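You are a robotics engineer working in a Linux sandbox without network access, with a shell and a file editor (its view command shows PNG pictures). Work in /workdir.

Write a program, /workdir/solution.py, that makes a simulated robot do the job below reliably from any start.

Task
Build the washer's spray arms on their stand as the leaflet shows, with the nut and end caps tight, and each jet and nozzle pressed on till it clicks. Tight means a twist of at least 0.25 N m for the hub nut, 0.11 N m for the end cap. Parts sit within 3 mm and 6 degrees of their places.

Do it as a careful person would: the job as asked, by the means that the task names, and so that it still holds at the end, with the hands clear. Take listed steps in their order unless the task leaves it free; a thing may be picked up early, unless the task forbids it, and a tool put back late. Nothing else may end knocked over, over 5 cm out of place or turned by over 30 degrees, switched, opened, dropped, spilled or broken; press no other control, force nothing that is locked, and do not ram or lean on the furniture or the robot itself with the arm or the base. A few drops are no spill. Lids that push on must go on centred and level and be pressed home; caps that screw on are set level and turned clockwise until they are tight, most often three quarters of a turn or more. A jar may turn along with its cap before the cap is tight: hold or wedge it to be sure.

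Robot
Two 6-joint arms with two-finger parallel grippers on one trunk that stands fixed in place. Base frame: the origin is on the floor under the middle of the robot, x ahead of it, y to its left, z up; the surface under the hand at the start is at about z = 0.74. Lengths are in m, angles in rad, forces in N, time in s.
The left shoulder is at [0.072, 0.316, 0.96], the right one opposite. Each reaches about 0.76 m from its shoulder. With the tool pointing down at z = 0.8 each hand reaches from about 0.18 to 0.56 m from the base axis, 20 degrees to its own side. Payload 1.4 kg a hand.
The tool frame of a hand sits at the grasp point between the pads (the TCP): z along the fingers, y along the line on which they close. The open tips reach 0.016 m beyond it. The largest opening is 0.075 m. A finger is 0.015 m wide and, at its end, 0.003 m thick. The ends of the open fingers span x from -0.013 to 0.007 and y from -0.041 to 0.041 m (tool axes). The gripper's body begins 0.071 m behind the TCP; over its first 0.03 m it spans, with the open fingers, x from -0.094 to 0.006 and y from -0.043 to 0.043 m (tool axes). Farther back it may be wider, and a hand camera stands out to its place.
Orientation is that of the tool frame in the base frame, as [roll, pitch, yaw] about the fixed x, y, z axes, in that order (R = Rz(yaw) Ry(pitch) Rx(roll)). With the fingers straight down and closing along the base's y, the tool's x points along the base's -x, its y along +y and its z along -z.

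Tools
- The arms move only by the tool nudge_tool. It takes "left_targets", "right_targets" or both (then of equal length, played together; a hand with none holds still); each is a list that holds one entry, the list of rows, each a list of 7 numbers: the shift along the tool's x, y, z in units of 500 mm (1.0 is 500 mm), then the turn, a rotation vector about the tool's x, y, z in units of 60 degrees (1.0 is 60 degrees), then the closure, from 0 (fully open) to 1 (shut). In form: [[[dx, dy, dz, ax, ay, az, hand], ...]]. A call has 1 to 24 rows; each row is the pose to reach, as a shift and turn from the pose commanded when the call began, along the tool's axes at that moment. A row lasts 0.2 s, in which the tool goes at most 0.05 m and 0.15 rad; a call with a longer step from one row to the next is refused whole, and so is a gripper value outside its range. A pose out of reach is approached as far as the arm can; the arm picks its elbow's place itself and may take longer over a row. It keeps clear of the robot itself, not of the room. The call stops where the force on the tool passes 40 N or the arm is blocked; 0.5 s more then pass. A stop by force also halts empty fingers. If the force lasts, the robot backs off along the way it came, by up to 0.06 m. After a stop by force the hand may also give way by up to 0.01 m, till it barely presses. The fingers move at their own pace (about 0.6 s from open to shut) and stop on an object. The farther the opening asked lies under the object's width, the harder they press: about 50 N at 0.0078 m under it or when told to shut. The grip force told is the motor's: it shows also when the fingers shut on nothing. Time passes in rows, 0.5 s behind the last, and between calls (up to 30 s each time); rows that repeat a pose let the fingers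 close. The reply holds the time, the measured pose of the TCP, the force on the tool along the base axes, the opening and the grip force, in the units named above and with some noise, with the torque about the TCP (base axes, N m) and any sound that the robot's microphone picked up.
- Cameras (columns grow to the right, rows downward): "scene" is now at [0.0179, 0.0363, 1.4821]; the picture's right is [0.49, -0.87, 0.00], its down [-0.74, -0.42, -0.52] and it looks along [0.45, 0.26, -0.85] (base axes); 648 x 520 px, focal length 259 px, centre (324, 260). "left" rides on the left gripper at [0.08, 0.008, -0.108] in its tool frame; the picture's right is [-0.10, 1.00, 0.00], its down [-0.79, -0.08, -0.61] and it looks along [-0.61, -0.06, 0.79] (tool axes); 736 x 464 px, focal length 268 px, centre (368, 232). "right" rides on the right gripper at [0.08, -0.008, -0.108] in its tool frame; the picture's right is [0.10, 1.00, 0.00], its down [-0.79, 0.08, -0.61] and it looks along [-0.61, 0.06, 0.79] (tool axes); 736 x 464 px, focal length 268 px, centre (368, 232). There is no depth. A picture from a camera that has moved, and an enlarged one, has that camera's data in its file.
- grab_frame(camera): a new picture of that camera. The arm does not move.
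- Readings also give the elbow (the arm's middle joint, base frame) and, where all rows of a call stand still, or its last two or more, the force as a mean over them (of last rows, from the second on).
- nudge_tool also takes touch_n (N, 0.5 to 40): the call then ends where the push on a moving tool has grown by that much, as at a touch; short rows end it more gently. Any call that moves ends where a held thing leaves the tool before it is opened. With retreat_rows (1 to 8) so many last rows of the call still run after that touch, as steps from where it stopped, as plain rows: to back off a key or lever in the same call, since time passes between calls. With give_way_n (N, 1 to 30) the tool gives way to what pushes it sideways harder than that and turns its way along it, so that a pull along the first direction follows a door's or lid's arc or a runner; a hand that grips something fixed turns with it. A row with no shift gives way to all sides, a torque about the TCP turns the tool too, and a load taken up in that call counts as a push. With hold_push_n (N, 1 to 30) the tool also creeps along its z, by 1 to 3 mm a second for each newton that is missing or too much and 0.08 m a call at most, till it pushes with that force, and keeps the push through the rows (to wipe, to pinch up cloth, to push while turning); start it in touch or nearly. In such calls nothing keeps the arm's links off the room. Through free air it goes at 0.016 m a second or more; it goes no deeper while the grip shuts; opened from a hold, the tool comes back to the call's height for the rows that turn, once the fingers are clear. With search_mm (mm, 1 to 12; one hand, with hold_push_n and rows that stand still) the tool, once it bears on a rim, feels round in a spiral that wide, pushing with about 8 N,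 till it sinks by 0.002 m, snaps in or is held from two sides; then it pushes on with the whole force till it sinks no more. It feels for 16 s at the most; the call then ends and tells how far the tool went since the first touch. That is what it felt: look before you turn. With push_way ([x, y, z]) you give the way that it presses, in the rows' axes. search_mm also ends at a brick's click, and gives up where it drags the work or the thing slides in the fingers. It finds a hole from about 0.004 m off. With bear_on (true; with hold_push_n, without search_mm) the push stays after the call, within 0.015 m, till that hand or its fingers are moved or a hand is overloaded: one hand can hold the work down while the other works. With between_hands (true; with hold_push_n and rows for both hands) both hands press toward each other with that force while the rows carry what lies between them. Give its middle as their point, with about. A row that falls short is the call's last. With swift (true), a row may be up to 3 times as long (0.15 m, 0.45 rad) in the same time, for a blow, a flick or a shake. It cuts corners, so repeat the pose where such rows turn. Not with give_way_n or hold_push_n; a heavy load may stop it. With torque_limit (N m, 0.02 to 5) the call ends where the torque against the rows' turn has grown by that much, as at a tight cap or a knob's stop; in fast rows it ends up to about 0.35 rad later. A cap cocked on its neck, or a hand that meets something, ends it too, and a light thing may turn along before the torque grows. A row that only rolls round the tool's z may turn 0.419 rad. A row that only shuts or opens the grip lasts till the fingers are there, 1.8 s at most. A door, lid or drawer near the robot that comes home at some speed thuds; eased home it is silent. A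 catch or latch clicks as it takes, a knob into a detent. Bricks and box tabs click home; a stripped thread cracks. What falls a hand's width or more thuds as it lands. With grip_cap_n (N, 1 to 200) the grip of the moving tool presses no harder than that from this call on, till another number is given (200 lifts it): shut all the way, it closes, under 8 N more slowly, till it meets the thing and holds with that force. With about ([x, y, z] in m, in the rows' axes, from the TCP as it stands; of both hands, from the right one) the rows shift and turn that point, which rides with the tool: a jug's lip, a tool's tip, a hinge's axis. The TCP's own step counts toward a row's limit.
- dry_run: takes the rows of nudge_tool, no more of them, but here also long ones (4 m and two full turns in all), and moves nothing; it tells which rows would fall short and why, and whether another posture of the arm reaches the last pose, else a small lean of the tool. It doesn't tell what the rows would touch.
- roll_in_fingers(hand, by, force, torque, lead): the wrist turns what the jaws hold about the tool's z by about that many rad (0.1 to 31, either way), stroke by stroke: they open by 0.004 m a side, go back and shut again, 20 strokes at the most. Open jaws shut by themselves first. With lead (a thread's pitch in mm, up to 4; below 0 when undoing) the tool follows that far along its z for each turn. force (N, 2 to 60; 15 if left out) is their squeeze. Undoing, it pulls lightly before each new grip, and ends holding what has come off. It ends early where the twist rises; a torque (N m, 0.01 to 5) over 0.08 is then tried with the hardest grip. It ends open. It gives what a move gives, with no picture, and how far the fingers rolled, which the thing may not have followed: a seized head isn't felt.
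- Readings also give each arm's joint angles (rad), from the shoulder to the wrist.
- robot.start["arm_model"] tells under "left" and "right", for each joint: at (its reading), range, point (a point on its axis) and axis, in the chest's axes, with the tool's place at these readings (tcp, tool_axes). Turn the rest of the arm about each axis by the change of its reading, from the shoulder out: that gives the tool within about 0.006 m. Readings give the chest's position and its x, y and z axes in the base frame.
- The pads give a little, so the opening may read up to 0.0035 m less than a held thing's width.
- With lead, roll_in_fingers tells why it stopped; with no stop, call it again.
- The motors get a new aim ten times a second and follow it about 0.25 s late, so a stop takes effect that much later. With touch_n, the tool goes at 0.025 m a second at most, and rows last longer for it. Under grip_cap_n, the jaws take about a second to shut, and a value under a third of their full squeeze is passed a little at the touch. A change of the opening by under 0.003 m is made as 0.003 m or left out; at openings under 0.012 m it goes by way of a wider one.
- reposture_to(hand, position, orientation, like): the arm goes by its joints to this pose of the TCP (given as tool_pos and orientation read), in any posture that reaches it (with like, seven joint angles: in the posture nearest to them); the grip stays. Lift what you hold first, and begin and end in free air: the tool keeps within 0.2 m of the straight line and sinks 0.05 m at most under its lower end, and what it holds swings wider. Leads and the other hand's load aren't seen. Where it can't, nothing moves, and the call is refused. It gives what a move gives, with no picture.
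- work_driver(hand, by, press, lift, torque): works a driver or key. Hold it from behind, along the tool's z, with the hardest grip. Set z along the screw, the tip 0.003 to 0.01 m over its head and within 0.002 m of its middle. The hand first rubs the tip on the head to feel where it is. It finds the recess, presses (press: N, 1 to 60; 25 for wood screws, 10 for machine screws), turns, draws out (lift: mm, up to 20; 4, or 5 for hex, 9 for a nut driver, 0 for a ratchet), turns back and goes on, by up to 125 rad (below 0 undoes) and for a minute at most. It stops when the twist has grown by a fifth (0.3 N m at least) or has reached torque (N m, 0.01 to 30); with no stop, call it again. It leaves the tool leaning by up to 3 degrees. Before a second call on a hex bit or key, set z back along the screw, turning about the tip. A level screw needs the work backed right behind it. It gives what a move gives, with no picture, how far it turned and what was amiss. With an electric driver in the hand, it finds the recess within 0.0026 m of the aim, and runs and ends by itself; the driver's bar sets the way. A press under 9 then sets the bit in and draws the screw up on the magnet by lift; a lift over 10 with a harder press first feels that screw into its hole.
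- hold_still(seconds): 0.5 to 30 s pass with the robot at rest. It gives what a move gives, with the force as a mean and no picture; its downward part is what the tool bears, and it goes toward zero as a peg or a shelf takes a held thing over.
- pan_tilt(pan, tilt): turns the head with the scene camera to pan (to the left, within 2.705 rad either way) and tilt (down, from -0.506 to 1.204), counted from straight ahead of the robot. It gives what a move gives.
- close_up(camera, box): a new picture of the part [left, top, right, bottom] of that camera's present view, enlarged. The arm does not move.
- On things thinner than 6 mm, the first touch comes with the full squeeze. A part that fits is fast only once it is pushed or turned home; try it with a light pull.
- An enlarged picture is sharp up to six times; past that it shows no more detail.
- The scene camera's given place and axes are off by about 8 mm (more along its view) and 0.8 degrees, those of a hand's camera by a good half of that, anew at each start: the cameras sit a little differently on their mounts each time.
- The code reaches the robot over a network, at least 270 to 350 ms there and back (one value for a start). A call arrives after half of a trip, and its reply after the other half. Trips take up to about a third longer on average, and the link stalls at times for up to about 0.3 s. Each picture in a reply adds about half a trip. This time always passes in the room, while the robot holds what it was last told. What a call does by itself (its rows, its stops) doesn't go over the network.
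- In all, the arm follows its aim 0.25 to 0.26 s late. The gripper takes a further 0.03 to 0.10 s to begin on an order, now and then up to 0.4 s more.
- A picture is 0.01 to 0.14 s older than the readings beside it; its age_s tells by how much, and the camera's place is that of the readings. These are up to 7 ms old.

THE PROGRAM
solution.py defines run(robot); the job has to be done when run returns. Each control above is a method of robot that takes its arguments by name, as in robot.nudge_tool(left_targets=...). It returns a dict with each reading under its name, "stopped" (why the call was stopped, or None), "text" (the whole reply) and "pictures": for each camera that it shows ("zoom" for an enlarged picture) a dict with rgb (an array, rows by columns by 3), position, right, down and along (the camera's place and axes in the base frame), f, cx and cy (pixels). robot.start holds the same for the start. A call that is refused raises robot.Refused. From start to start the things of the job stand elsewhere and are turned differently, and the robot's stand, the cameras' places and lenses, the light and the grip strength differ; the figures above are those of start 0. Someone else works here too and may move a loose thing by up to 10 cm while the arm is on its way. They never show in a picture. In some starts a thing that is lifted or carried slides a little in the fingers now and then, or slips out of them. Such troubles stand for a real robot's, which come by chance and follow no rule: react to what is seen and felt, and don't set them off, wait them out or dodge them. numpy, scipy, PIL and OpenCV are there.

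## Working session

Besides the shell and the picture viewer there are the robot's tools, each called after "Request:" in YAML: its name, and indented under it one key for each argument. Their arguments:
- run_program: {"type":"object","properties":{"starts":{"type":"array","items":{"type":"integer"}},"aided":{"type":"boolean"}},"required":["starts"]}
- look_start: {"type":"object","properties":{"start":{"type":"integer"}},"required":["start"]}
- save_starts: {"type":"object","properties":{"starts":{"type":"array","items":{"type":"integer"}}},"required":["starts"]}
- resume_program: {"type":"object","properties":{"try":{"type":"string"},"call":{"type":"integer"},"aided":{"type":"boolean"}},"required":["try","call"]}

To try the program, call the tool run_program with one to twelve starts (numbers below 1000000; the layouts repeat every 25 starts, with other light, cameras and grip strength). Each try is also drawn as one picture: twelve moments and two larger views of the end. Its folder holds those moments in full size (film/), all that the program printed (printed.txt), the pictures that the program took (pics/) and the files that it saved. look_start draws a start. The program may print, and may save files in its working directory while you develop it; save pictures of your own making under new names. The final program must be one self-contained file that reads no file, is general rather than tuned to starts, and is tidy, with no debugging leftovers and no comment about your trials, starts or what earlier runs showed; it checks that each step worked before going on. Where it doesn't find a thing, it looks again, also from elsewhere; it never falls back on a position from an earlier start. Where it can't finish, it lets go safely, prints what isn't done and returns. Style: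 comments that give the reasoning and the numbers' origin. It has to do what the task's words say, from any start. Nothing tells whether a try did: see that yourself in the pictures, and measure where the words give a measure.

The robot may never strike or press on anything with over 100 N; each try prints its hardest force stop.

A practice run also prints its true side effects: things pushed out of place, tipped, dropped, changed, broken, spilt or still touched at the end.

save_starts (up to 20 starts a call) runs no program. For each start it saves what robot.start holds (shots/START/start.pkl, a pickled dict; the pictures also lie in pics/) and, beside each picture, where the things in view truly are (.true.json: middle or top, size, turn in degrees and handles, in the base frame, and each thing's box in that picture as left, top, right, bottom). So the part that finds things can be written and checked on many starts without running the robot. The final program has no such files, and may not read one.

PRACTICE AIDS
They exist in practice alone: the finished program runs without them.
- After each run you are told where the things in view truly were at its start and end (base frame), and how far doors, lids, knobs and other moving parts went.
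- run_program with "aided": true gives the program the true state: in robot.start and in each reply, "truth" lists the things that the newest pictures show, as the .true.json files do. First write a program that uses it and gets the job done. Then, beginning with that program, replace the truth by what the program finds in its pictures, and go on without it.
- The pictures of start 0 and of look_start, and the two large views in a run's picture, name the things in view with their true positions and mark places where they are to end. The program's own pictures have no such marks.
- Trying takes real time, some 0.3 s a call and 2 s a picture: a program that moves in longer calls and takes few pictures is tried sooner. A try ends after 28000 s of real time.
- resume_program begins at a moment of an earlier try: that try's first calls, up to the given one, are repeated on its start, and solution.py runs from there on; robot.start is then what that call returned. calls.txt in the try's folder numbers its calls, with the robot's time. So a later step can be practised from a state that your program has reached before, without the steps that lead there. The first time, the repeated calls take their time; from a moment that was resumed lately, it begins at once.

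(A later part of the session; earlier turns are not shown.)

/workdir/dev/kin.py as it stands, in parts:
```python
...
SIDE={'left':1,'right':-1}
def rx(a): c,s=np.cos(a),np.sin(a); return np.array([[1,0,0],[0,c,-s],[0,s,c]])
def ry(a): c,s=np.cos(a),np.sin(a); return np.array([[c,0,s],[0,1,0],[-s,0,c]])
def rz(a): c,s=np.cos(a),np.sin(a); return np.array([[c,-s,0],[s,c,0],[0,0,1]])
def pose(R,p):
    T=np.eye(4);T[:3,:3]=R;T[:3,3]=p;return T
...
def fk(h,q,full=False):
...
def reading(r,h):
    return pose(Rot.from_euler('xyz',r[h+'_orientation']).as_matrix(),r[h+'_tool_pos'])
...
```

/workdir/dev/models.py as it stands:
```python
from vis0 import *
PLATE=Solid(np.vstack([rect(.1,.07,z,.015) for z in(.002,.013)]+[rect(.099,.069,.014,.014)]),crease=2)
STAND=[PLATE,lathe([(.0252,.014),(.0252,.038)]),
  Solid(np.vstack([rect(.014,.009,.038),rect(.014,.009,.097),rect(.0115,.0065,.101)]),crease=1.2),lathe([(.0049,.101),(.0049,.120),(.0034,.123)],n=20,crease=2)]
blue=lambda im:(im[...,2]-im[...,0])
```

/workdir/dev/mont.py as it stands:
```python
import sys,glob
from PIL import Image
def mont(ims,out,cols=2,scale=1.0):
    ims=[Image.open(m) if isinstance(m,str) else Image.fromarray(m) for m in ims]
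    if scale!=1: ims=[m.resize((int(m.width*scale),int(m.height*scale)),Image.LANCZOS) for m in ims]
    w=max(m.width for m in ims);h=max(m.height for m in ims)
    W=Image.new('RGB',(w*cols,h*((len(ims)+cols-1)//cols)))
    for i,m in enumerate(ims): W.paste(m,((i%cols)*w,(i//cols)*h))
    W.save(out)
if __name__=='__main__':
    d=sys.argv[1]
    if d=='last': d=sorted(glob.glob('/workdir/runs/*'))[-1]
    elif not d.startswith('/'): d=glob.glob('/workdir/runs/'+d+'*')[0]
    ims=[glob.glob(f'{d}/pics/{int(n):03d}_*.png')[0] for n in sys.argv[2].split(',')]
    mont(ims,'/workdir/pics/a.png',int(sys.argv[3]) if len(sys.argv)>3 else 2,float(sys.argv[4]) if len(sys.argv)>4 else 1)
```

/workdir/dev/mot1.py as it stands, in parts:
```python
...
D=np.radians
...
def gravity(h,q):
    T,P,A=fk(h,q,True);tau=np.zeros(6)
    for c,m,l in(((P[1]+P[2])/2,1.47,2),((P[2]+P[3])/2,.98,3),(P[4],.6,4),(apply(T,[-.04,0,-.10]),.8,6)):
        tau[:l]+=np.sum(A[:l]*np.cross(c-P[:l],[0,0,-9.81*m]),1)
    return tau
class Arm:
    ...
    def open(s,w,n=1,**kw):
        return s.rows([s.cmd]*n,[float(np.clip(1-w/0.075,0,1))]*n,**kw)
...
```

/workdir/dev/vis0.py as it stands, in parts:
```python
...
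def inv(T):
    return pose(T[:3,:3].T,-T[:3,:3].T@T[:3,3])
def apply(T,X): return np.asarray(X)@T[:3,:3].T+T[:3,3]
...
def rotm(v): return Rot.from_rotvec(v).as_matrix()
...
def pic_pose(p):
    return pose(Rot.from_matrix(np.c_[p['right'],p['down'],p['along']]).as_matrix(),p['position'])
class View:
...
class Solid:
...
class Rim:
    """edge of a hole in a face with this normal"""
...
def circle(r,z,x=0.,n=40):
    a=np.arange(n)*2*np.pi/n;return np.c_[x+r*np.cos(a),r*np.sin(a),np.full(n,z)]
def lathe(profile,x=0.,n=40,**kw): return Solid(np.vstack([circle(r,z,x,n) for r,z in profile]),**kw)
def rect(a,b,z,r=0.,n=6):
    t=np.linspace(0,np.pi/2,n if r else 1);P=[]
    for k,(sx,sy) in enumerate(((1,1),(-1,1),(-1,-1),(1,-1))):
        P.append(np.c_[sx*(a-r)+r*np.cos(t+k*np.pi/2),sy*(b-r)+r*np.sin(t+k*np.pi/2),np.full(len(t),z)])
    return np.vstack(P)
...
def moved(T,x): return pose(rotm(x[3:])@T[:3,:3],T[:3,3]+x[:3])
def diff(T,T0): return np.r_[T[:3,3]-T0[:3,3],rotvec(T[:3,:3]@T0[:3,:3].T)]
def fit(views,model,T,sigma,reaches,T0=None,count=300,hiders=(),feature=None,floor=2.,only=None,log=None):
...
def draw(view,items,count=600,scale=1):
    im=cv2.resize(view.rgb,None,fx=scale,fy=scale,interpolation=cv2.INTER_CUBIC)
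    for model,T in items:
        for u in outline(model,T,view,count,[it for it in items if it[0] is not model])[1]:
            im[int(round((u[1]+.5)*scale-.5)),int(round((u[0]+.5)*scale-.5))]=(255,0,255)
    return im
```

View /workdir/pics/a.png

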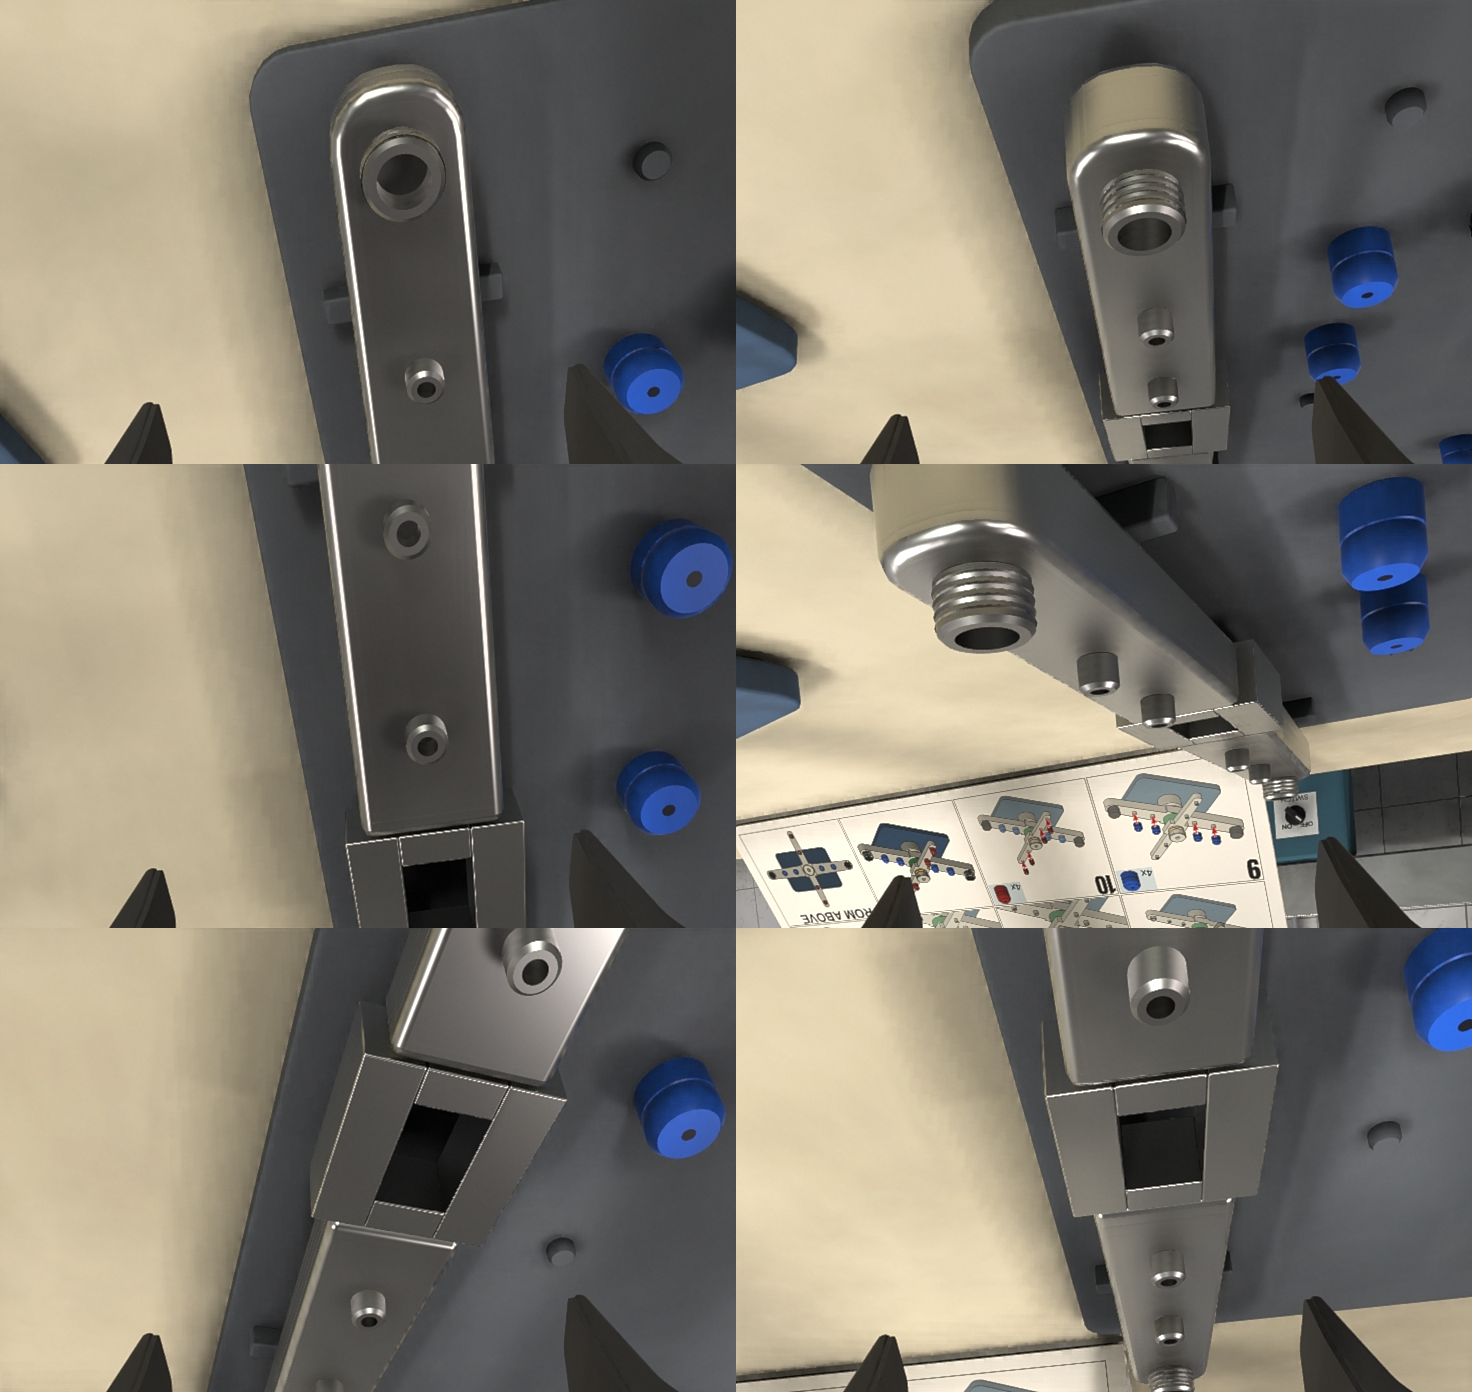

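View /workdir/pics/b.png

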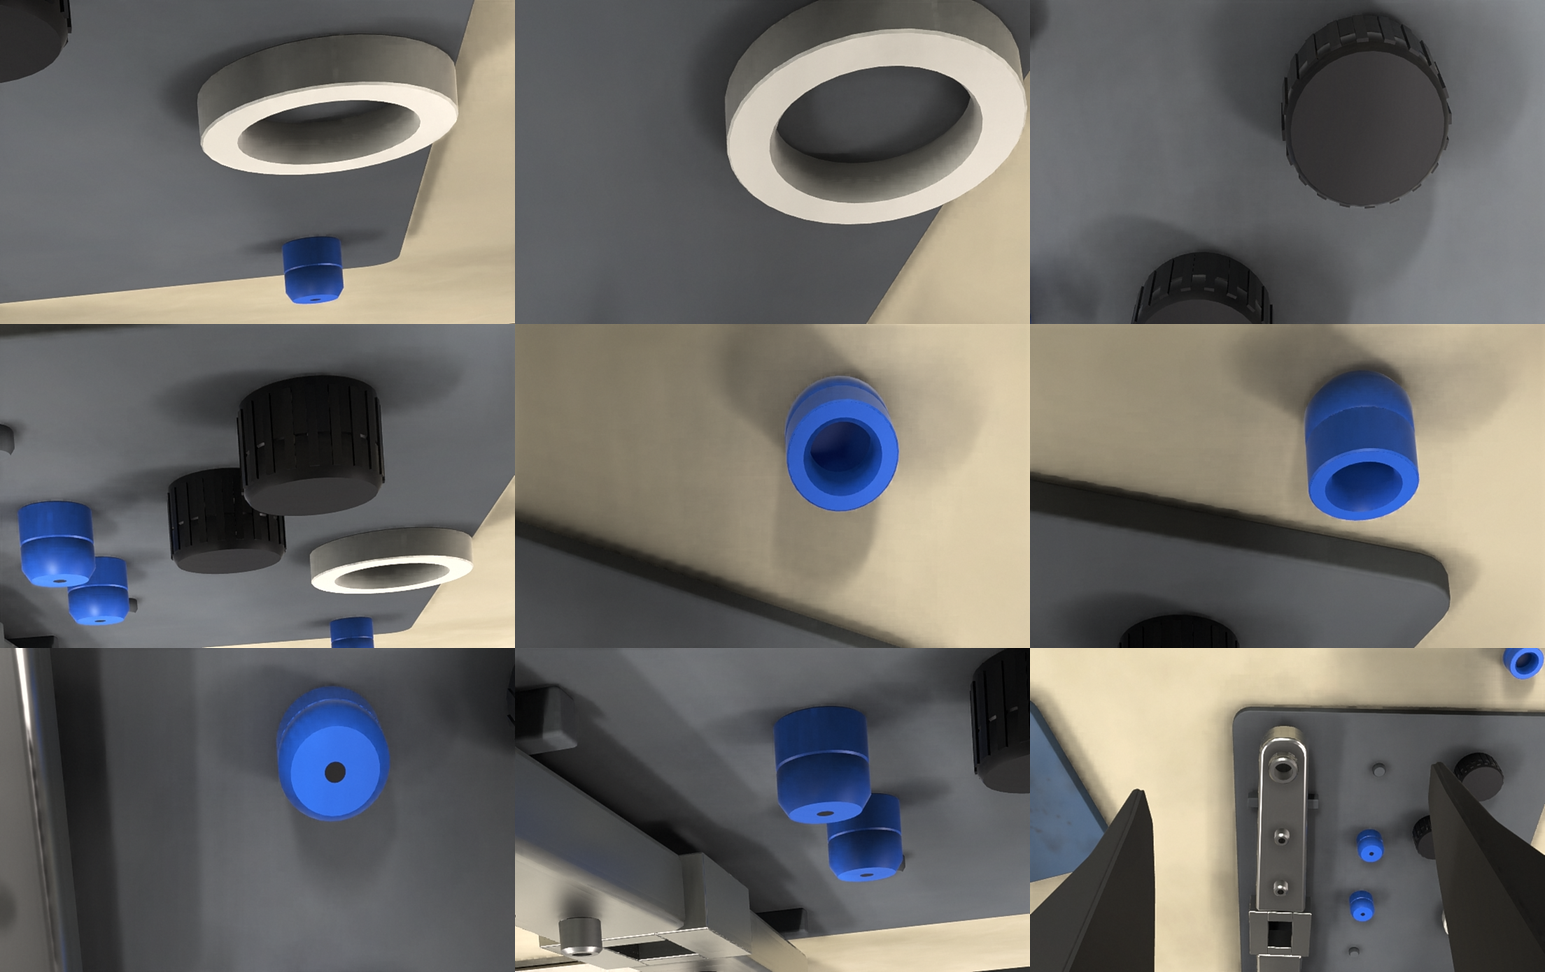

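View /workdir/pics/c.png

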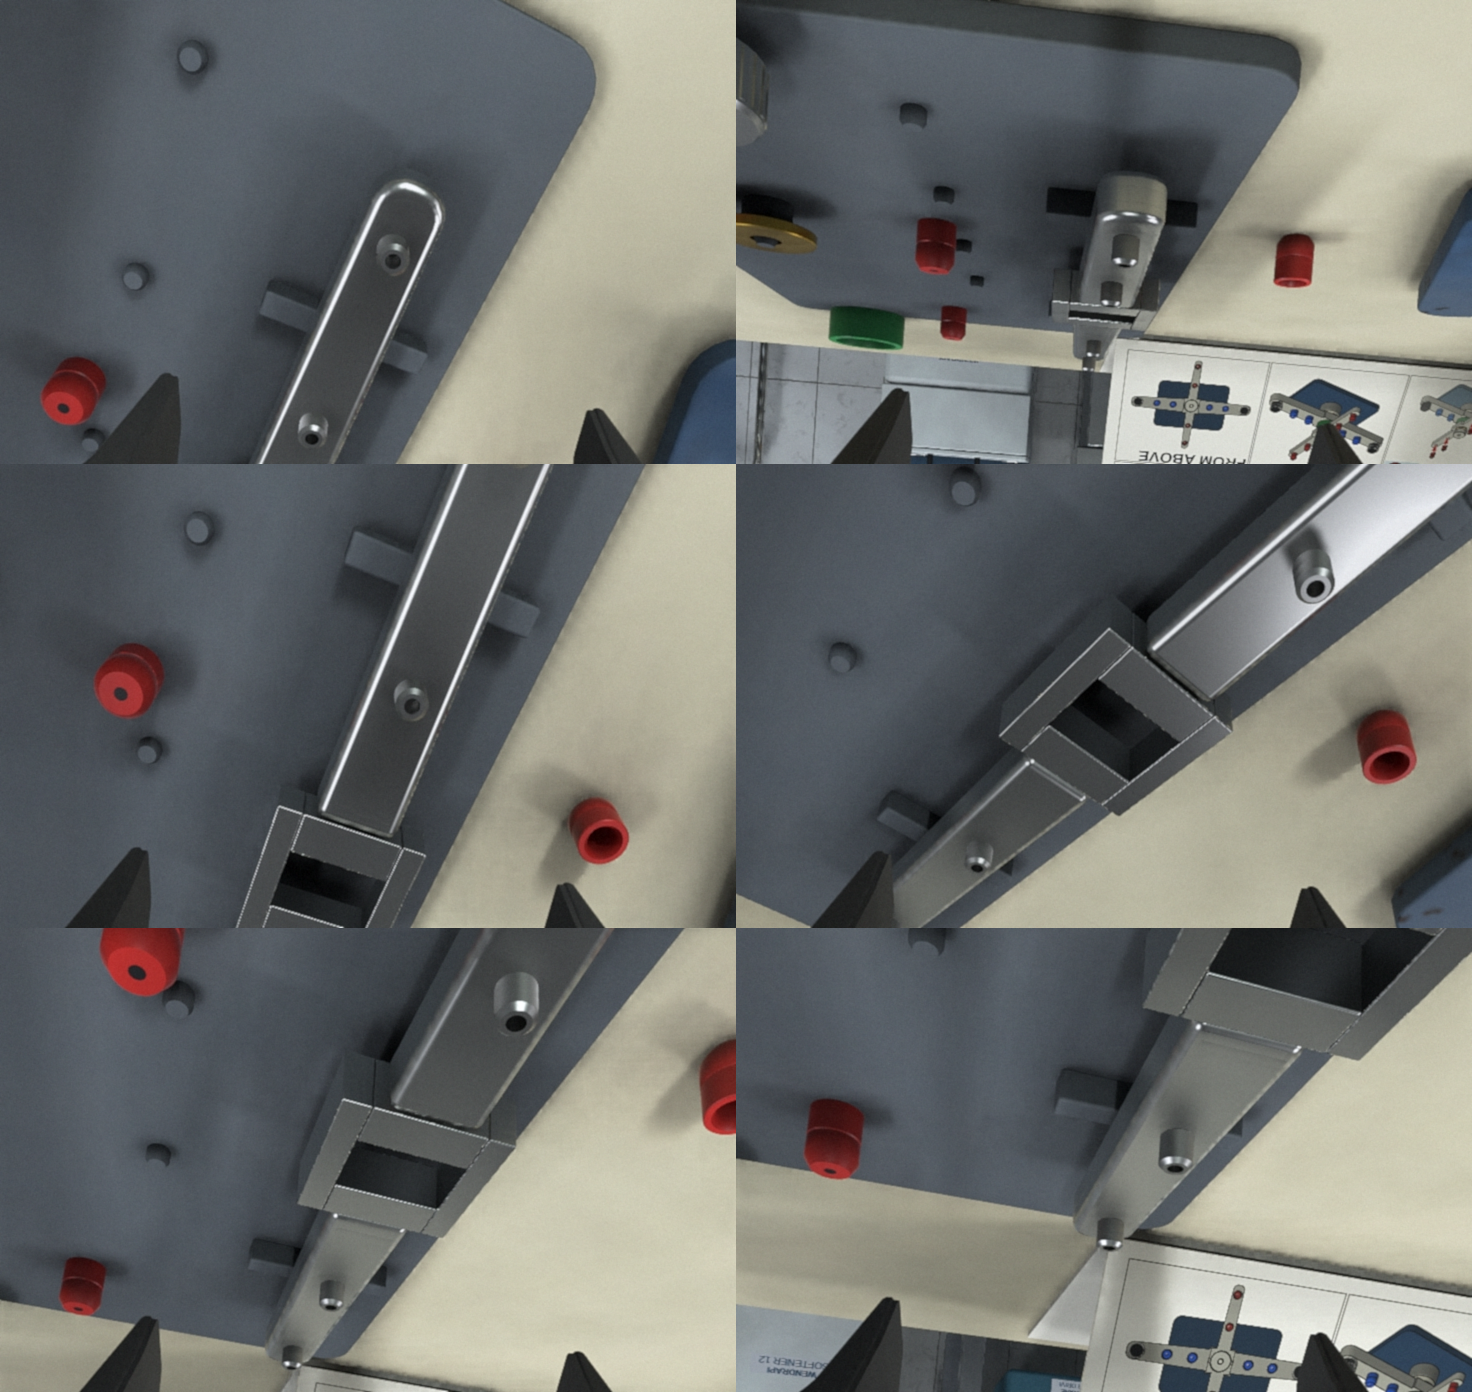

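View /workdir/pics/d.png

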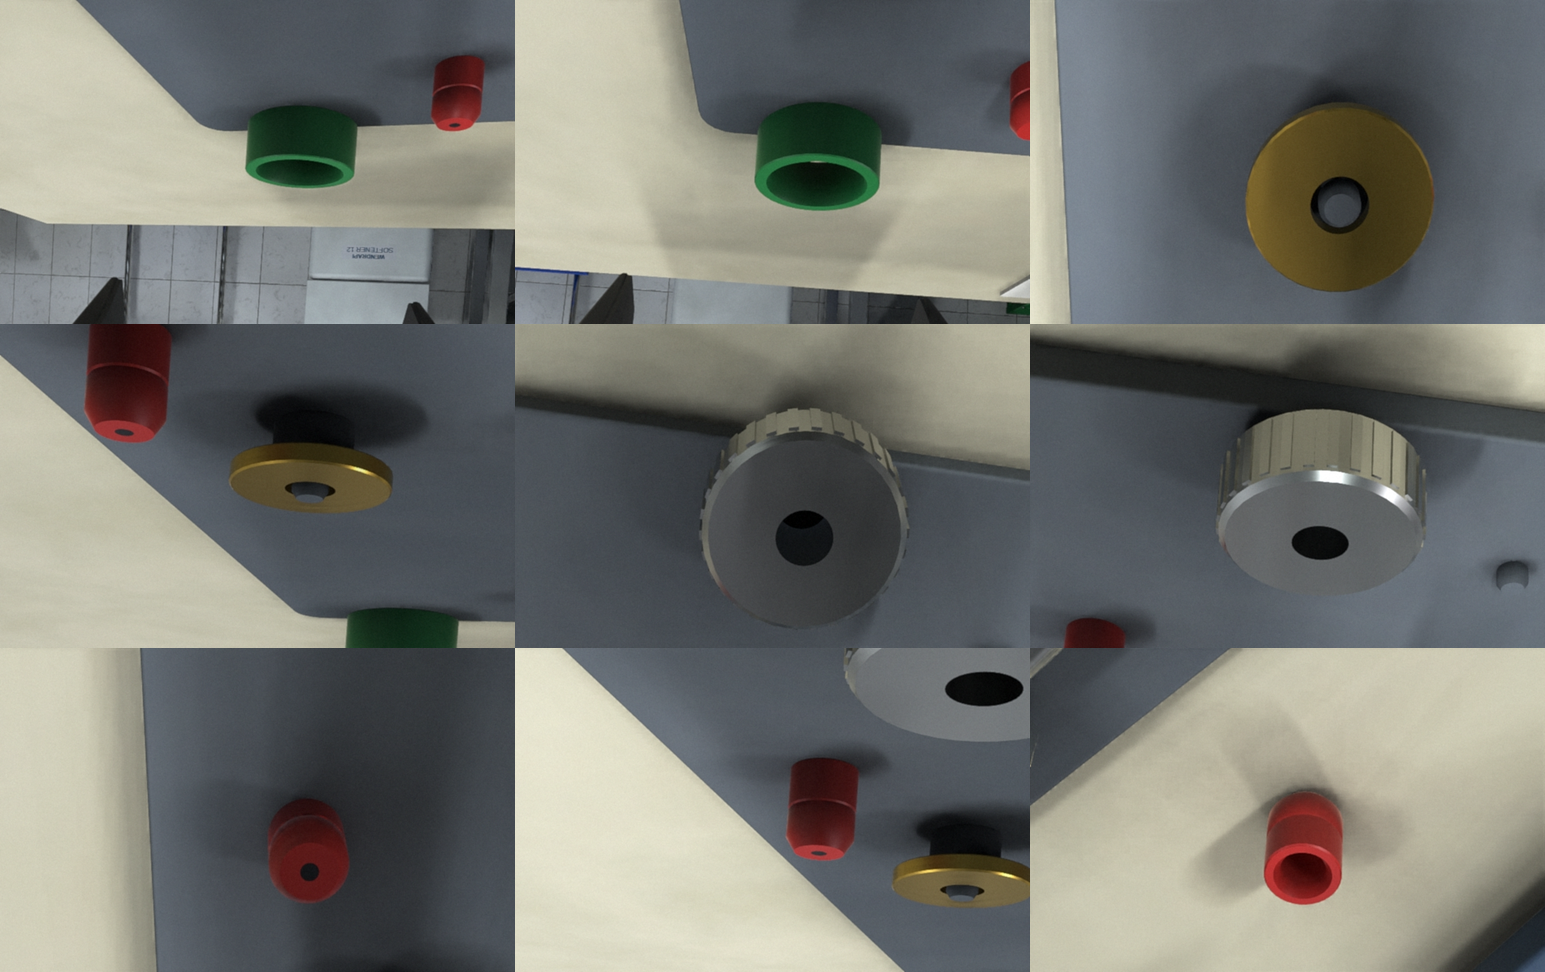

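```bash
cd /workdir/dev; cat > t8.py <<'E'
import json,glob,numpy as np
from kin import *
for n in range(20):
    T={}
    for f in glob.glob(f'../shots/{n}/pics/*.true.json'):
        d=json.load(open(f));d=d if isinstance(d,list) else d['things']
        for t in d: T[(t['name'],tuple(t['centre']))]=t
    out=[]
    for t in T.values():
        c=t['centre'];d=min(np.hypot(c[0]-.06,c[1]-.3*s) for s in(1,-1))
        if d>.6 or t['tilt']>3 or c[0]<.27: out.append((d,'%s(%.2f,%.2f)%.3f t%d'%(t['name'].split()[-1] if 'arm'!=t['name'][-3:] else t['name'],c[0],c[1],d,t['tilt'])))
    st=[t for t in T.values() if t['name']=='arm stand'][0]
    print(n,len(T),st['centre'][:2],st['yaw'],'|',' '.join(s for d,s in sorted(out,reverse=True)))
E
python t8.py
```

```text
0 16 [0.564, 0.246] -66.0 | ring(0.68,0.63)0.707 t14 rinse arm(0.56,0.02)0.574 t4 jet(0.23,0.56)0.308 t0 cap(0.24,0.49)0.260 t0 nozzle(0.25,-0.14)0.252 t0
1 16 [0.458, 0.048] 108.0 | spacer(0.72,-0.31)0.658 t0 jet(0.67,0.44)0.631 t0 nozzle(0.67,-0.25)0.615 t0 nozzle(0.51,-0.10)0.491 t180 jet(0.33,0.43)0.303 t180
2 16 [0.504, 0.137] 114.0 | jet(0.70,0.42)0.655 t0 ring(0.65,0.53)0.635 t16 spacer(0.69,-0.27)0.632 t0 jet(0.25,0.27)0.196 t0
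3 16 [0.506, 0.055] -74.0 | ring(0.70,0.49)0.667 t0 nozzle(0.26,-0.08)0.300 t0
4 16 [0.537, 0.11] 27.0 | ring(0.71,0.45)0.669 t0 spacer(0.68,-0.28)0.623 t0 wash arm(0.49,0.30)0.431 t42
5 16 [0.54, 0.124] 171.0 | jet(0.72,0.46)0.678 t0 rinse arm(0.54,-0.09)0.524 t42 cap(0.23,0.42)0.214 t0
6 16 [0.388, 0.434] 140.0 | spacer(0.67,0.16)0.627 t17 ring(0.18,0.85)0.567 t17 jet(0.10,0.75)0.451 t0 jet(0.19,0.69)0.413 t0 cap(0.07,0.67)0.368 t0 wash arm(0.22,0.63)0.361 t0 cap(0.02,0.65)0.347 t0 jet(0.12,0.62)0.324 t0 jet(0.02,0.54)0.244 t123
7 16 [0.526, -0.192] -114.0 | jet(0.71,0.19)0.660 t0 spacer(0.62,-0.55)0.610 t0 ring(0.61,0.23)0.558 t16 jet(0.26,0.16)0.242 t0
8 16 [0.513, -0.08] -150.0 | jet(0.73,0.29)0.672 t25 spacer(0.71,-0.39)0.654 t0 ring(0.66,0.19)0.612 t0 jet(0.36,0.26)0.301 t27
9 16 [0.48, 0.163] -68.0 | ring(0.63,0.58)0.637 t0 spacer(0.66,-0.17)0.609 t0 jet(0.49,0.64)0.549 t90 cap(0.23,0.48)0.250 t0
10 16 [0.463, 0.146] 18.0 | spacer(0.73,-0.16)0.684 t16 ring(0.64,0.55)0.633 t0 jet(0.57,0.62)0.598 t180 jet(0.25,0.47)0.257 t0 cap(0.22,0.41)0.198 t0
11 16 [0.498, 0.087] -73.0 | wash arm(0.49,0.29)0.435 t26
12 16 [0.526, -0.184] -50.0 | ring(0.69,0.23)0.633 t13 jet(0.63,0.12)0.602 t0 spacer(0.63,-0.49)0.601 t0 rinse arm(0.55,-0.38)0.497 t25 jet(0.33,0.17)0.303 t180
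13 16 [0.51, -0.185] 125.0 | nozzle(0.70,-0.64)0.723 t180 jet(0.73,0.14)0.690 t26 spacer(0.71,-0.52)0.687 t0 ring(0.55,0.23)0.491 t17
14 16 [0.468, 0.1] 0.0 | spacer(0.73,-0.25)0.670 t16
15 16 [0.526, 0.137] 37.0 | spacer(0.73,-0.20)0.677 t15 ring(0.66,0.51)0.638 t0
16 16 [0.552, 0.101] 45.0 | ring(0.63,0.51)0.606 t0 jet(0.49,0.54)0.491 t90 spacer(0.48,-0.32)0.421 t15 nut(0.36,-0.09)0.363 t21 nozzle(0.36,-0.28)0.301 t90
17 16 [0.542, 0.146] -158.0 | spacer(0.73,-0.19)0.678 t16 rinse arm(0.54,-0.09)0.521 t5 ring(0.52,0.53)0.518 t14
18 16 [0.543, 0.085] 55.0 | jet(0.72,0.35)0.659 t0 spacer(0.72,-0.27)0.659 t0
19 16 [0.511, 0.15] -140.0 | spacer(0.62,-0.31)0.558 t19 cap(0.25,0.39)0.210 t0 jet(0.26,0.28)0.201 t0
```

```bash
cd /workdir/dev
cat > t9.py <<'E'
# offline calibration with base tilt on logged stand views
from mot1 import *
from models import *
from scipy.optimize import least_squares
def level(x): return pose(rz(x[2]),[x[0],x[1],.74])
def mount_of(h):
    import pickle
    r=pickle.load(open('../shots/1/start.pkl','rb'));return inv(reading(r,h))@pic_pose(r['pictures'][h])
def cam(h,M,q,play,p):
    c=np.array([.06,.3*SIDE[h],.96]);R=rotm(np.r_[p[24:26],0]);B=pose(R,c-R@c+p[26:29])
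    return B@fk(h,q+p[:6]+p[12:18]*gravity(h,q)-p[18:24]*play)@moved(M,p[6:12])
SIG=np.r_[Arm.SIG,.012,.012,[.0005]*3];P0=np.r_[np.zeros(18),D([.15,0,0,.05,.12,.12]),np.zeros(5)]
def calib(run,h):
    P=[e for e in pickle.load(open(f'../runs/{run}/log.pkl','rb')) if e['name']=='pic']
    P=P[:9] if h=='left' else P[9:18]
    x0=np.array([.458,.048,D(108)]);S=level(x0);obs=[];M=mount_of(h)
    for e in P:
        v=View(e['pic'],e['camT'])
        T,q,H=fit([v],STAND[:1],S,[.02]*3+[.06]*3,[.035,.025,.012,.006,.003],feature=blue,only=lambda s,p:s)
        T,q,H=fit([v],STAND,T,[.02]*3+[.06]*3,[.003,.002,.0015],T0=S)
        if q>.75: obs.append((e['q'],e['play'],v.T,T,np.linalg.inv(np.linalg.cholesky(np.linalg.inv(H)+np.diag([.0004**2]*3+[.0015**2]*3)))))
    def res(z):
        p=z[3:];return np.concatenate([W@diff(T,cT@inv(cam(h,M,q,pl,p))@level(z[:3])) for q,pl,cT,T,W in obs]+[(p-P0)/SIG,(z[:3]-x0)/[.0005,.0005,.005]])
    r=least_squares(res,np.r_[x0,P0],x_scale=np.r_[.001,.001,.01,SIG]);p=r.x[3:]
    print(run,h,len(obs),'cost',r.cost.round(1),np.degrees(p[:6]).round(2),(p[6:9]*1e3).round(1),np.degrees(p[9:12]).round(2),np.degrees(p[24:26]).round(2),(p[26:]*1e3).round(1),r.x[:3]-x0)
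    return M,p
if __name__=='__main__':
    C={}
    for run,h in (('006_start1','left'),('007_start1','left'),('007_start1','right')): C[run,h]=calib(run,h)
    pickle.dump(C,open('cal2.pkl','wb'))
E
python t9.py
```

```text
006_start1 left 9 cost 28.9 [ 1.5   0.77 -0.24  1.14  1.92 -3.7 ] [ 3.  -6.2 -2.6] [-0.22 -0.07 -0.01] [ 0.22 -0.89] [ 0.7  0.  -0.2] [-0.0007 -0.      0.0173]
007_start1 left 9 cost 27.5 [ 1.43  1.44 -0.22  1.05  1.94 -3.76] [ 3.  -5.6 -3.8] [-0.19 -0.06 -0.02] [ 0.25 -1.11] [ 0.6  0.1 -0.2] [-0.0006 -0.0001  0.0168]
007_start1 right 9 cost 96.6 [ 0.5  -2.62  3.52 -5.25 -1.03 -1.14] [ -0.   -1.  -13.6] [-0.24  0.2  -0.02] [-0.34 -0.12] [-1.1 -0.4 -0. ] [0.0011 0.0004 0.0201]
```

```bash
cd /workdir/dev; cat > t10.py <<'E'
from t9 import *
def getobs(run,h):
    P=[e for e in pickle.load(open(f'../runs/{run}/log.pkl','rb')) if e['name']=='pic']
    P=P[:9] if h=='left' else P[9:18]
    x0=np.array([.458,.048,D(108)]);S=level(x0);obs=[]
    for e in P:
        v=View(e['pic'],e['camT']);log=[]
        T,q,H=fit([v],STAND[:1],S,[.02]*3+[.06]*3,[.035,.025,.012,.006,.003],feature=blue,only=lambda s,p:s)
        T,q,H=fit([v],STAND,T,[.02]*3+[.06]*3,[.003,.002,.0015],T0=S,log=log)
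        _,X,at,nrm,w,px,piece=log[0]
        obs.append((e,v,X,at,nrm,w,inv(v.T)@T))
    return obs
for run,h in (('006_start1','left'),('007_start1','left'),('007_start1','right')):
    obs=getobs(run,h);M=mount_of(h);x0=np.array([.458,.048,D(108)])
    for sf,sx in((1e-6,.0005),(1e-6,.02),(.02,.02)):
        def res(z):
            p=z[3:32];out=[]
            for i,(e,v,X,at,nrm,w,_) in enumerate(obs):
                c=apply(inv(cam(h,M,e['q']+z[34+6*i:40+6*i],e['play'],p))@level(z[:3]),X);u=c[:,:2]/c[:,2:]
                u=u*(1+z[32]+z[33]*(u**2).sum(1,keepdims=True))*v.f+v.c
                r=np.sum((at-u)*nrm,1)/.3;out.append(w*np.sign(r)*np.sqrt(np.log1p(r*r))*np.sqrt(40/len(r)))
            return np.concatenate(out+[(p-P0)/SIG,(z[:3]-x0)/[sx,sx,.03],z[32:34]/sf,z[34:]/.001])
        C=pickle.load(open('cal2.pkl','rb'))[run,h][1]
        r=least_squares(res,np.r_[x0+[0,0,.017],C,np.zeros(2+54)],x_scale=np.r_[.001,.001,.01,SIG,sf,sf,[.001]*54],max_nfev=25);p=r.x[3:32]
        print(run,h,'cost',r.cost.round(1),np.degrees(p[:6]).round(2),(p[6:9]*1e3).round(1),np.degrees(p[9:12]).round(2),np.degrees(p[24:26]).round(2),r.x[:3]-x0,r.x[32:34],'\n   sag',np.degrees(p[12:18]).round(3),'play',np.degrees(p[18:24]).round(2),np.degrees(r.x[34:].reshape(-1,6).std(0)).round(3))
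E
time python t10.py
```

```text
006_start1 left cost 122.5 [ 1.6   0.87 -0.19  1.08  1.9  -3.73] [ 3.2 -6.5 -2.7] [-0.28 -0.11 -0.01] [ 0.14 -0.93] [-0.0006  0.0003  0.0207] [-0. -0.] 
   sag [-0.     0.033  0.027  0.482  0.01   0.022] play [ 0.16  0.02 -0.05  0.08  0.15  0.09] [0.012 0.017 0.023 0.032 0.02  0.013]
006_start1 left cost 118.9 [ 0.58  0.52  0.18  1.    1.88 -3.74] [ 3.2 -6.2 -3. ] [-0.26 -0.13 -0.01] [ 0.12 -0.93] [-0.0066 -0.0057  0.0034] [-0.  0.] 
   sag [-0.     0.047  0.027  0.451  0.041  0.022] play [ 0.14  0.03 -0.04  0.09  0.15  0.09] [0.013 0.017 0.024 0.033 0.017 0.014]
006_start1 left cost 117.6 [ 0.56  0.53  0.21  0.99  1.89 -3.77] [ 2.7 -6.2 -2.4] [-0.24 -0.16 -0.01] [ 0.19 -0.9 ] [-0.0067 -0.0057  0.0036] [-0.0039 -0.0003] 
   sag [-0.     0.04   0.023  0.417  0.045  0.026] play [ 0.15  0.03 -0.03  0.09  0.15  0.09] [0.016 0.016 0.023 0.032 0.014 0.017]
007_start1 left cost 122.0 [ 1.56  1.51 -0.06  0.99  1.99 -3.88] [ 3.1 -5.7 -3.6] [-0.2  -0.08 -0.02] [ 0.23 -1.32] [-0.0005  0.0003  0.0216] [-0.  0.] 
   sag [0.    0.005 0.02  0.278 0.267 0.029] play [0.12 0.05 0.   0.09 0.07 0.1 ] [0.023 0.012 0.021 0.028 0.026 0.015]
007_start1 left cost 119.0 [ 0.53  1.12  0.26  0.94  1.99 -3.88] [ 3.2 -5.7 -3.9] [-0.21 -0.09 -0.02] [ 0.23 -1.25] [-0.0066 -0.006   0.0039] [-0.  0.] 
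   sag [0.    0.019 0.014 0.264 0.286 0.031] play [ 0.11  0.04 -0.    0.08  0.08  0.1 ] [0.029 0.011 0.021 0.028 0.024 0.015]
007_start1 left cost 118.5 [ 0.52  1.11  0.3   0.93  1.97 -3.89] [ 2.8 -5.8 -3.3] [-0.21 -0.1  -0.02] [ 0.24 -1.23] [-0.0066 -0.0059  0.0038] [-0.0028 -0.0003] 
   sag [0.    0.017 0.012 0.244 0.27  0.031] play [ 0.12  0.03 -0.    0.09  0.09  0.1 ] [0.029 0.011 0.021 0.027 0.023 0.016]
007_start1 right cost 192.4 [ 0.63 -2.42  3.22 -5.08 -0.94 -1.21] [ -0.3  -0.9 -13. ] [-0.16  0.21 -0.02] [-0.1  -0.27] [0.0007 0.0006 0.0241] [-0.  0.] 
   sag [ 0.     0.159 -0.011  0.137  0.133 -0.012] play [ 0.08 -0.   -0.    0.07  0.21  0.1 ] [0.061 0.04  0.049 0.067 0.045 0.014]
007_start1 right cost 179.4 [-0.16 -1.18  2.11 -4.82 -1.16 -1.06] [ -0.3  -0.7 -10.9] [-0.1   0.24 -0.02] [-0.2  -0.59] [ 0.0098 -0.001   0.0098] [-0.  0.] 
   sag [-0.     0.104 -0.003  0.151  0.094 -0.005] play [ 0.13  0.   -0.01  0.09  0.22  0.11] [0.058 0.037 0.055 0.078 0.047 0.014]
007_start1 right cost 178.3 [-0.16 -1.13  2.01 -4.78 -1.19 -1.06] [ -0.9  -0.7 -10.1] [-0.1   0.24 -0.02] [-0.27 -0.55] [ 0.0099 -0.0008  0.0097] [-0.0043  0.0004] 
   sag [ 0.     0.096 -0.002  0.103  0.088 -0.001] play [ 0.14  0.01 -0.01  0.09  0.22  0.11] [0.057 0.037 0.056 0.081 0.048 0.014]
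real	0m34.474s
user	0m52.422s
sys	0m0.183s
```

```bash
cd /workdir/dev; cat > t11.py <<'E'
from t9 import *
exec(open('t10.py').read().split('for run,h in')[0])
def fk2(h,q,L):
    R=rz(q[0]);p=np.array([0.06,0.3*SIDE[h],0.96])+R@[0.02+L[0],L[1],0];R=R@ry(q[1])
    p=p+R@[0,0,0.264+L[2]];R=R@rz(L[6])@ry(q[2]-np.pi/2)
    p=p+R@[0.245+L[3],0,0.06];R=R@rx(L[7])@ry(q[3])
    p=p+R@[0.074+L[4],0,L[5]];R=R@rz(-q[4])@rx(q[5])
    return pose(R@ry(np.pi/2),p+R@[0.1663,0,-0.044])
def cam2(h,M,q,play,p,L):
    c=np.array([.06,.3*SIDE[h],.96]);R=rotm(np.r_[p[24:26],0]);B=pose(R,c-R@c+p[26:29])
    return B@fk2(h,q+p[:6]+p[12:18]*gravity(h,q)-p[18:24]*play,L)@moved(M,p[6:12])
SIG[26:29]=.01
for run,h in (('006_start1','left'),('007_start1','right')):
    obs=getobs(run,h);M=mount_of(h);x0=np.array([.458,.048,D(108)])
    for sl in (1e-6,.003):
        SL=np.r_[[sl]*6,sl*3,sl*3]
        def res(z):
            p=z[3:32];out=[]
            for i,(e,v,X,at,nrm,w,_) in enumerate(obs):
                c=apply(inv(cam2(h,M,e['q']+z[40+6*i:46+6*i],e['play'],p,z[32:40]))@level(z[:3]),X);u=c[:,:2]/c[:,2:]
                u=u*v.f+v.c
                r=np.sum((at-u)*nrm,1)/.3;out.append(w*np.sign(r)*np.sqrt(np.log1p(r*r))*np.sqrt(40/len(r)))
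            return np.concatenate(out+[(p-P0)/SIG,(z[:3]-x0)/[.0003,.0003,.003],z[32:40]/SL,z[40:]/.001])
        C=pickle.load(open('cal2.pkl','rb'))[run,h][1]
        r=least_squares(res,np.r_[x0,C,np.zeros(8+54)],x_scale=np.r_[.001,.001,.01,SIG,SL,[.001]*54],max_nfev=25);p=r.x[3:32]
        print(run,h,'cost',r.cost.round(1),np.degrees(p[:6]).round(2),(p[6:9]*1e3).round(1),np.degrees(p[9:12]).round(2),np.degrees(p[24:26]).round(2),(p[26:]*1e3).round(1),r.x[:3]-x0,r.x[32:40],'\n   sag',np.degrees(p[12:18]).round(3),'play',np.degrees(p[18:24]).round(2),'\n',np.degrees(r.x[40:].reshape(-1,6)).round(2),[o[0]['pic'].get('age_s') for o in obs])
E
time python t11.py
```

```text
006_start1 left cost 116.3 [ 0.4   0.34 -0.24  1.63  1.85 -3.74] [ 3.  -6.2 -4.8] [-0.25 -0.12 -0.01] [ 0.08 -0.95] [ 8.2  6.4 -4.8] [-0.     -0.      0.0004] [0. 0. 0. 0. 0. 0. 0. 0.] 
   sag [-0.     0.059  0.012  0.396 -0.028  0.022] play [ 0.14  0.02 -0.06  0.09  0.14  0.1 ] 
 [[-0.01 -0.    0.03  0.04 -0.01  0.01]
 [ 0.03 -0.02 -0.04 -0.05 -0.   -0.  ]
 [-0.   -0.01 -0.   -0.01  0.   -0.01]
 [ 0.02 -0.    0.01  0.02 -0.01  0.02]
 [-0.   -0.    0.01  0.01  0.01  0.  ]
 [-0.02 -0.01  0.    0.01  0.02  0.  ]
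 [-0.01 -0.    0.01  0.01 -0.03  0.02]
 [ 0.02  0.02 -0.   -0.01  0.01 -0.02]
 [-0.02  0.02 -0.01 -0.03  0.02 -0.02]] [0.032, 0.033, 0.028, 0.042, 0.036, 0.04, 0.025, 0.047, 0.029]
006_start1 left cost 112.6 [ 0.39  0.18 -0.5   2.09  1.86 -3.74] [ 3.1 -6.  -3.6] [-0.22 -0.12 -0.01] [ 0.06 -1.04] [ 6.7  7.2 -7.4] [-0.     -0.      0.0004] [ 0.0001 -0.0002  0.0011  0.0016 -0.0006  0.0004  0.0003  0.0003] 
   sag [ 0.     0.068  0.003  0.501 -0.034  0.022] play [ 0.15  0.02 -0.03  0.08  0.14  0.1 ] 
 [[-0.    0.01  0.04  0.05 -0.02  0.  ]
 [-0.01 -0.01 -0.04 -0.04  0.01 -0.01]
 [ 0.   -0.   -0.01 -0.01 -0.   -0.01]
 [ 0.02 -0.01  0.01  0.03 -0.01  0.02]
 [-0.01  0.    0.01  0.01  0.02  0.  ]
 [-0.02 -0.01 -0.02 -0.01  0.02  0.  ]
 [-0.01 -0.    0.   -0.01 -0.02  0.02]
 [ 0.02  0.02  0.01 -0.    0.01 -0.02]
 [ 0.01  0.01 -0.01 -0.02 -0.   -0.01]] [0.032, 0.033, 0.028, 0.042, 0.036, 0.04, 0.025, 0.047, 0.029]
007_start1 right cost 179.1 [-0.7  -1.    2.26 -5.2  -1.18 -1.06] [-0.  -0.8 -9.1] [-0.13  0.23 -0.02] [-0.27 -0.56] [-13.9   4.2   3.9] [ 0.     -0.      0.0007] [-0.  0.  0. -0.  0.  0.  0. -0.] 
   sag [-0.     0.098  0.004  0.244  0.143  0.   ] play [ 0.13  0.01 -0.    0.09  0.23  0.11] 
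 [[ 0.03 -0.01  0.04  0.06 -0.02 -0.01]
 [ 0.    0.   -0.01 -0.01  0.   -0.01]
 [ 0.01  0.05  0.07  0.05  0.   -0.  ]
 [-0.04  0.03  0.05  0.07  0.01  0.02]
 [-0.14  0.05 -0.08 -0.18  0.11  0.01]
 [ 0.04  0.01  0.04  0.04 -0.03 -0.02]
 [ 0.01 -0.04 -0.08 -0.06  0.01 -0.02]
 [ 0.04 -0.06  0.02  0.07 -0.04  0.01]
 [ 0.04 -0.03 -0.04 -0.03 -0.05  0.01]] [0.046, 0.027, 0.028, 0.029, 0.055, 0.023, 0.046, 0.046, 0.048]
007_start1 right cost 166.9 [-0.85 -1.61  0.91 -3.28 -1.35 -0.91] [-0.3 -1.3 -8.8] [-0.16  0.27 -0.01] [-0.36 -0.46] [-9.9  1.9 -8.4] [ 0.     -0.      0.0005] [ 0.0013  0.0039  0.0034 -0.0054  0.0016  0.0026  0.0035 -0.0033] 
   sag [-0.     0.084  0.007  0.259  0.148  0.   ] play [0.13 0.01 0.03 0.03 0.21 0.15] 
 [[ 0.03  0.    0.02  0.03 -0.01 -0.01]
 [-0.01  0.04  0.03  0.02 -0.01  0.01]
 [-0.01  0.01  0.03  0.03  0.01 -0.  ]
 [-0.03  0.01  0.03  0.05  0.01  0.01]
 [-0.1   0.06 -0.05 -0.14  0.07  0.01]
 [ 0.04 -0.    0.03  0.04 -0.02 -0.02]
 [ 0.01 -0.02 -0.08 -0.07  0.01 -0.01]
 [ 0.05 -0.06  0.03  0.08 -0.04  0.01]
 [ 0.01 -0.03 -0.04 -0.03 -0.02  0.02]] [0.046, 0.027, 0.028, 0.029, 0.055, 0.023, 0.046, 0.046, 0.048]
real	0m17.371s
user	0m26.009s
sys	0m0.128s
```

```bash
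cd /workdir/dev; cat > t12.py <<'E'
from t9 import *
import t9
SIG[26:29]=.01
C={}
for run,h in (('006_start1','left'),('007_start1','right')): C[run,h]=calib(run,h)
V={}
for (run,h),(M,p) in C.items():
    P=[e for e in pickle.load(open(f'../runs/{run}/log.pkl','rb')) if e['name']=='pic' and e['h']==h and 'thing' in e]
    for e in P:
        t=e['thing'];V.setdefault((t['name'],t['tilt']),[]).append((e['pic'],cam(h,M,e['q'],e['play'],p),t))
pickle.dump(V,open('views.pkl','wb'));print({k:len(v) for k,v in V.items()})
E
python t12.py
cat > t13.py <<'E'
from shape import *
from mont import mont
import pickle,sys
np.set_printoptions(precision=4,suppress=True,linewidth=200)
V=pickle.load(open('views.pkl','rb'))
def blade(x0,w0,x1,r,z0,z1,f,s):
    P=[]
    for z,d in((z0,f),(z0+.3*f,.3*f),(z0+f,0),(z1-f,0),(z1-.3*f,.3*f),(z1,f)):
        a=np.linspace(-np.pi/2,np.pi/2,12)
        P+=[np.c_[s*(x1-r+(r-d)*np.cos(a)),(r-d)*np.sin(a),np.full(12,z)],[[s*x0,w0-d,z],[s*x0,d-w0,z]]]
    return Solid(np.vstack(P),crease=2)
def arm(p):
    hx,hy,H,ax,ay,w0,x1,r,z0,z1,xa,xb,rn,zn,rc,rb=p[:16]
    M=[Solid(np.vstack([rect(hx,hy,0),rect(hx,hy,H)])),Rim(rect(ax,ay,H),[0,0,1])]
    for s in(1,-1):
        M.append(blade(hx,w0,x1,r,z0,z1,.003,s))
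        for x in(xa,xb): M+=[lathe([(rn,z1),(rn,zn-.0015),(rc,zn)],s*x,20,crease=2),Rim(circle(rb,zn,s*x,20),[0,0,1])]
        if len(p)>16:
            x,R,Z,B=p[16:];M+=[lathe([(R,z1),(R,Z-.0015),(R-.0015,Z)],s*x,24,crease=2),Rim(circle(B,Z,s*x,24),[0,0,1])]
    return M
if __name__=='__main__':
  for key,p in ((('wash arm',0),np.array([24,24,20,14.5,9.5,19,170,15,0,20,55,100,5.3,28,4,2.5,147,10,30,6.5])/1e3),(('rinse arm',0),np.array([20,22,14,9.5,14.5,13,135,9,0,14,60,115,4,22,3,2])/1e3)):
    t=V[key][0][2];T=pose(np.eye(3),[*t['centre'][:2],.757])
    vs=[View(pic,cT) for pic,cT,_ in V[key]]
    mont([draw(v,[(arm(p),T)],3000) for v in vs[::2]],'../pics/%s.png'%key[0][0],2)
E
python t13.py
```

```text
006_start1 left 9 cost 15.9 [ 0.44  0.22 -0.3   1.74  1.91 -3.76] [ 2.8 -6.  -4.9] [-0.22 -0.09 -0.01] [ 0.21 -0.89] [ 8.   6.3 -5.3] [-0.    -0.     0.001]
007_start1 right 9 cost 72.0 [-0.67 -1.18  2.89 -5.7  -1.08 -1.14] [ 0.  -0.9 -9.1] [-0.25  0.23 -0.02] [-0.23 -0.41] [-13.4   4.3   6.3] [ 0.     -0.      0.0018]
{('bearing ring', 0): 3, ('wash arm', 0): 12, ('end cap', 0): 3, ('wash jet', 180): 3, ('wash jet', 0): 3, ('arm spacer', 0): 3, ('rinse arm', 0): 12, ('thrust washer', 0): 3, ('hub nut', 0): 3, ('rinse nozzle', 0): 3, ('rinse nozzle', 180): 3}
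```

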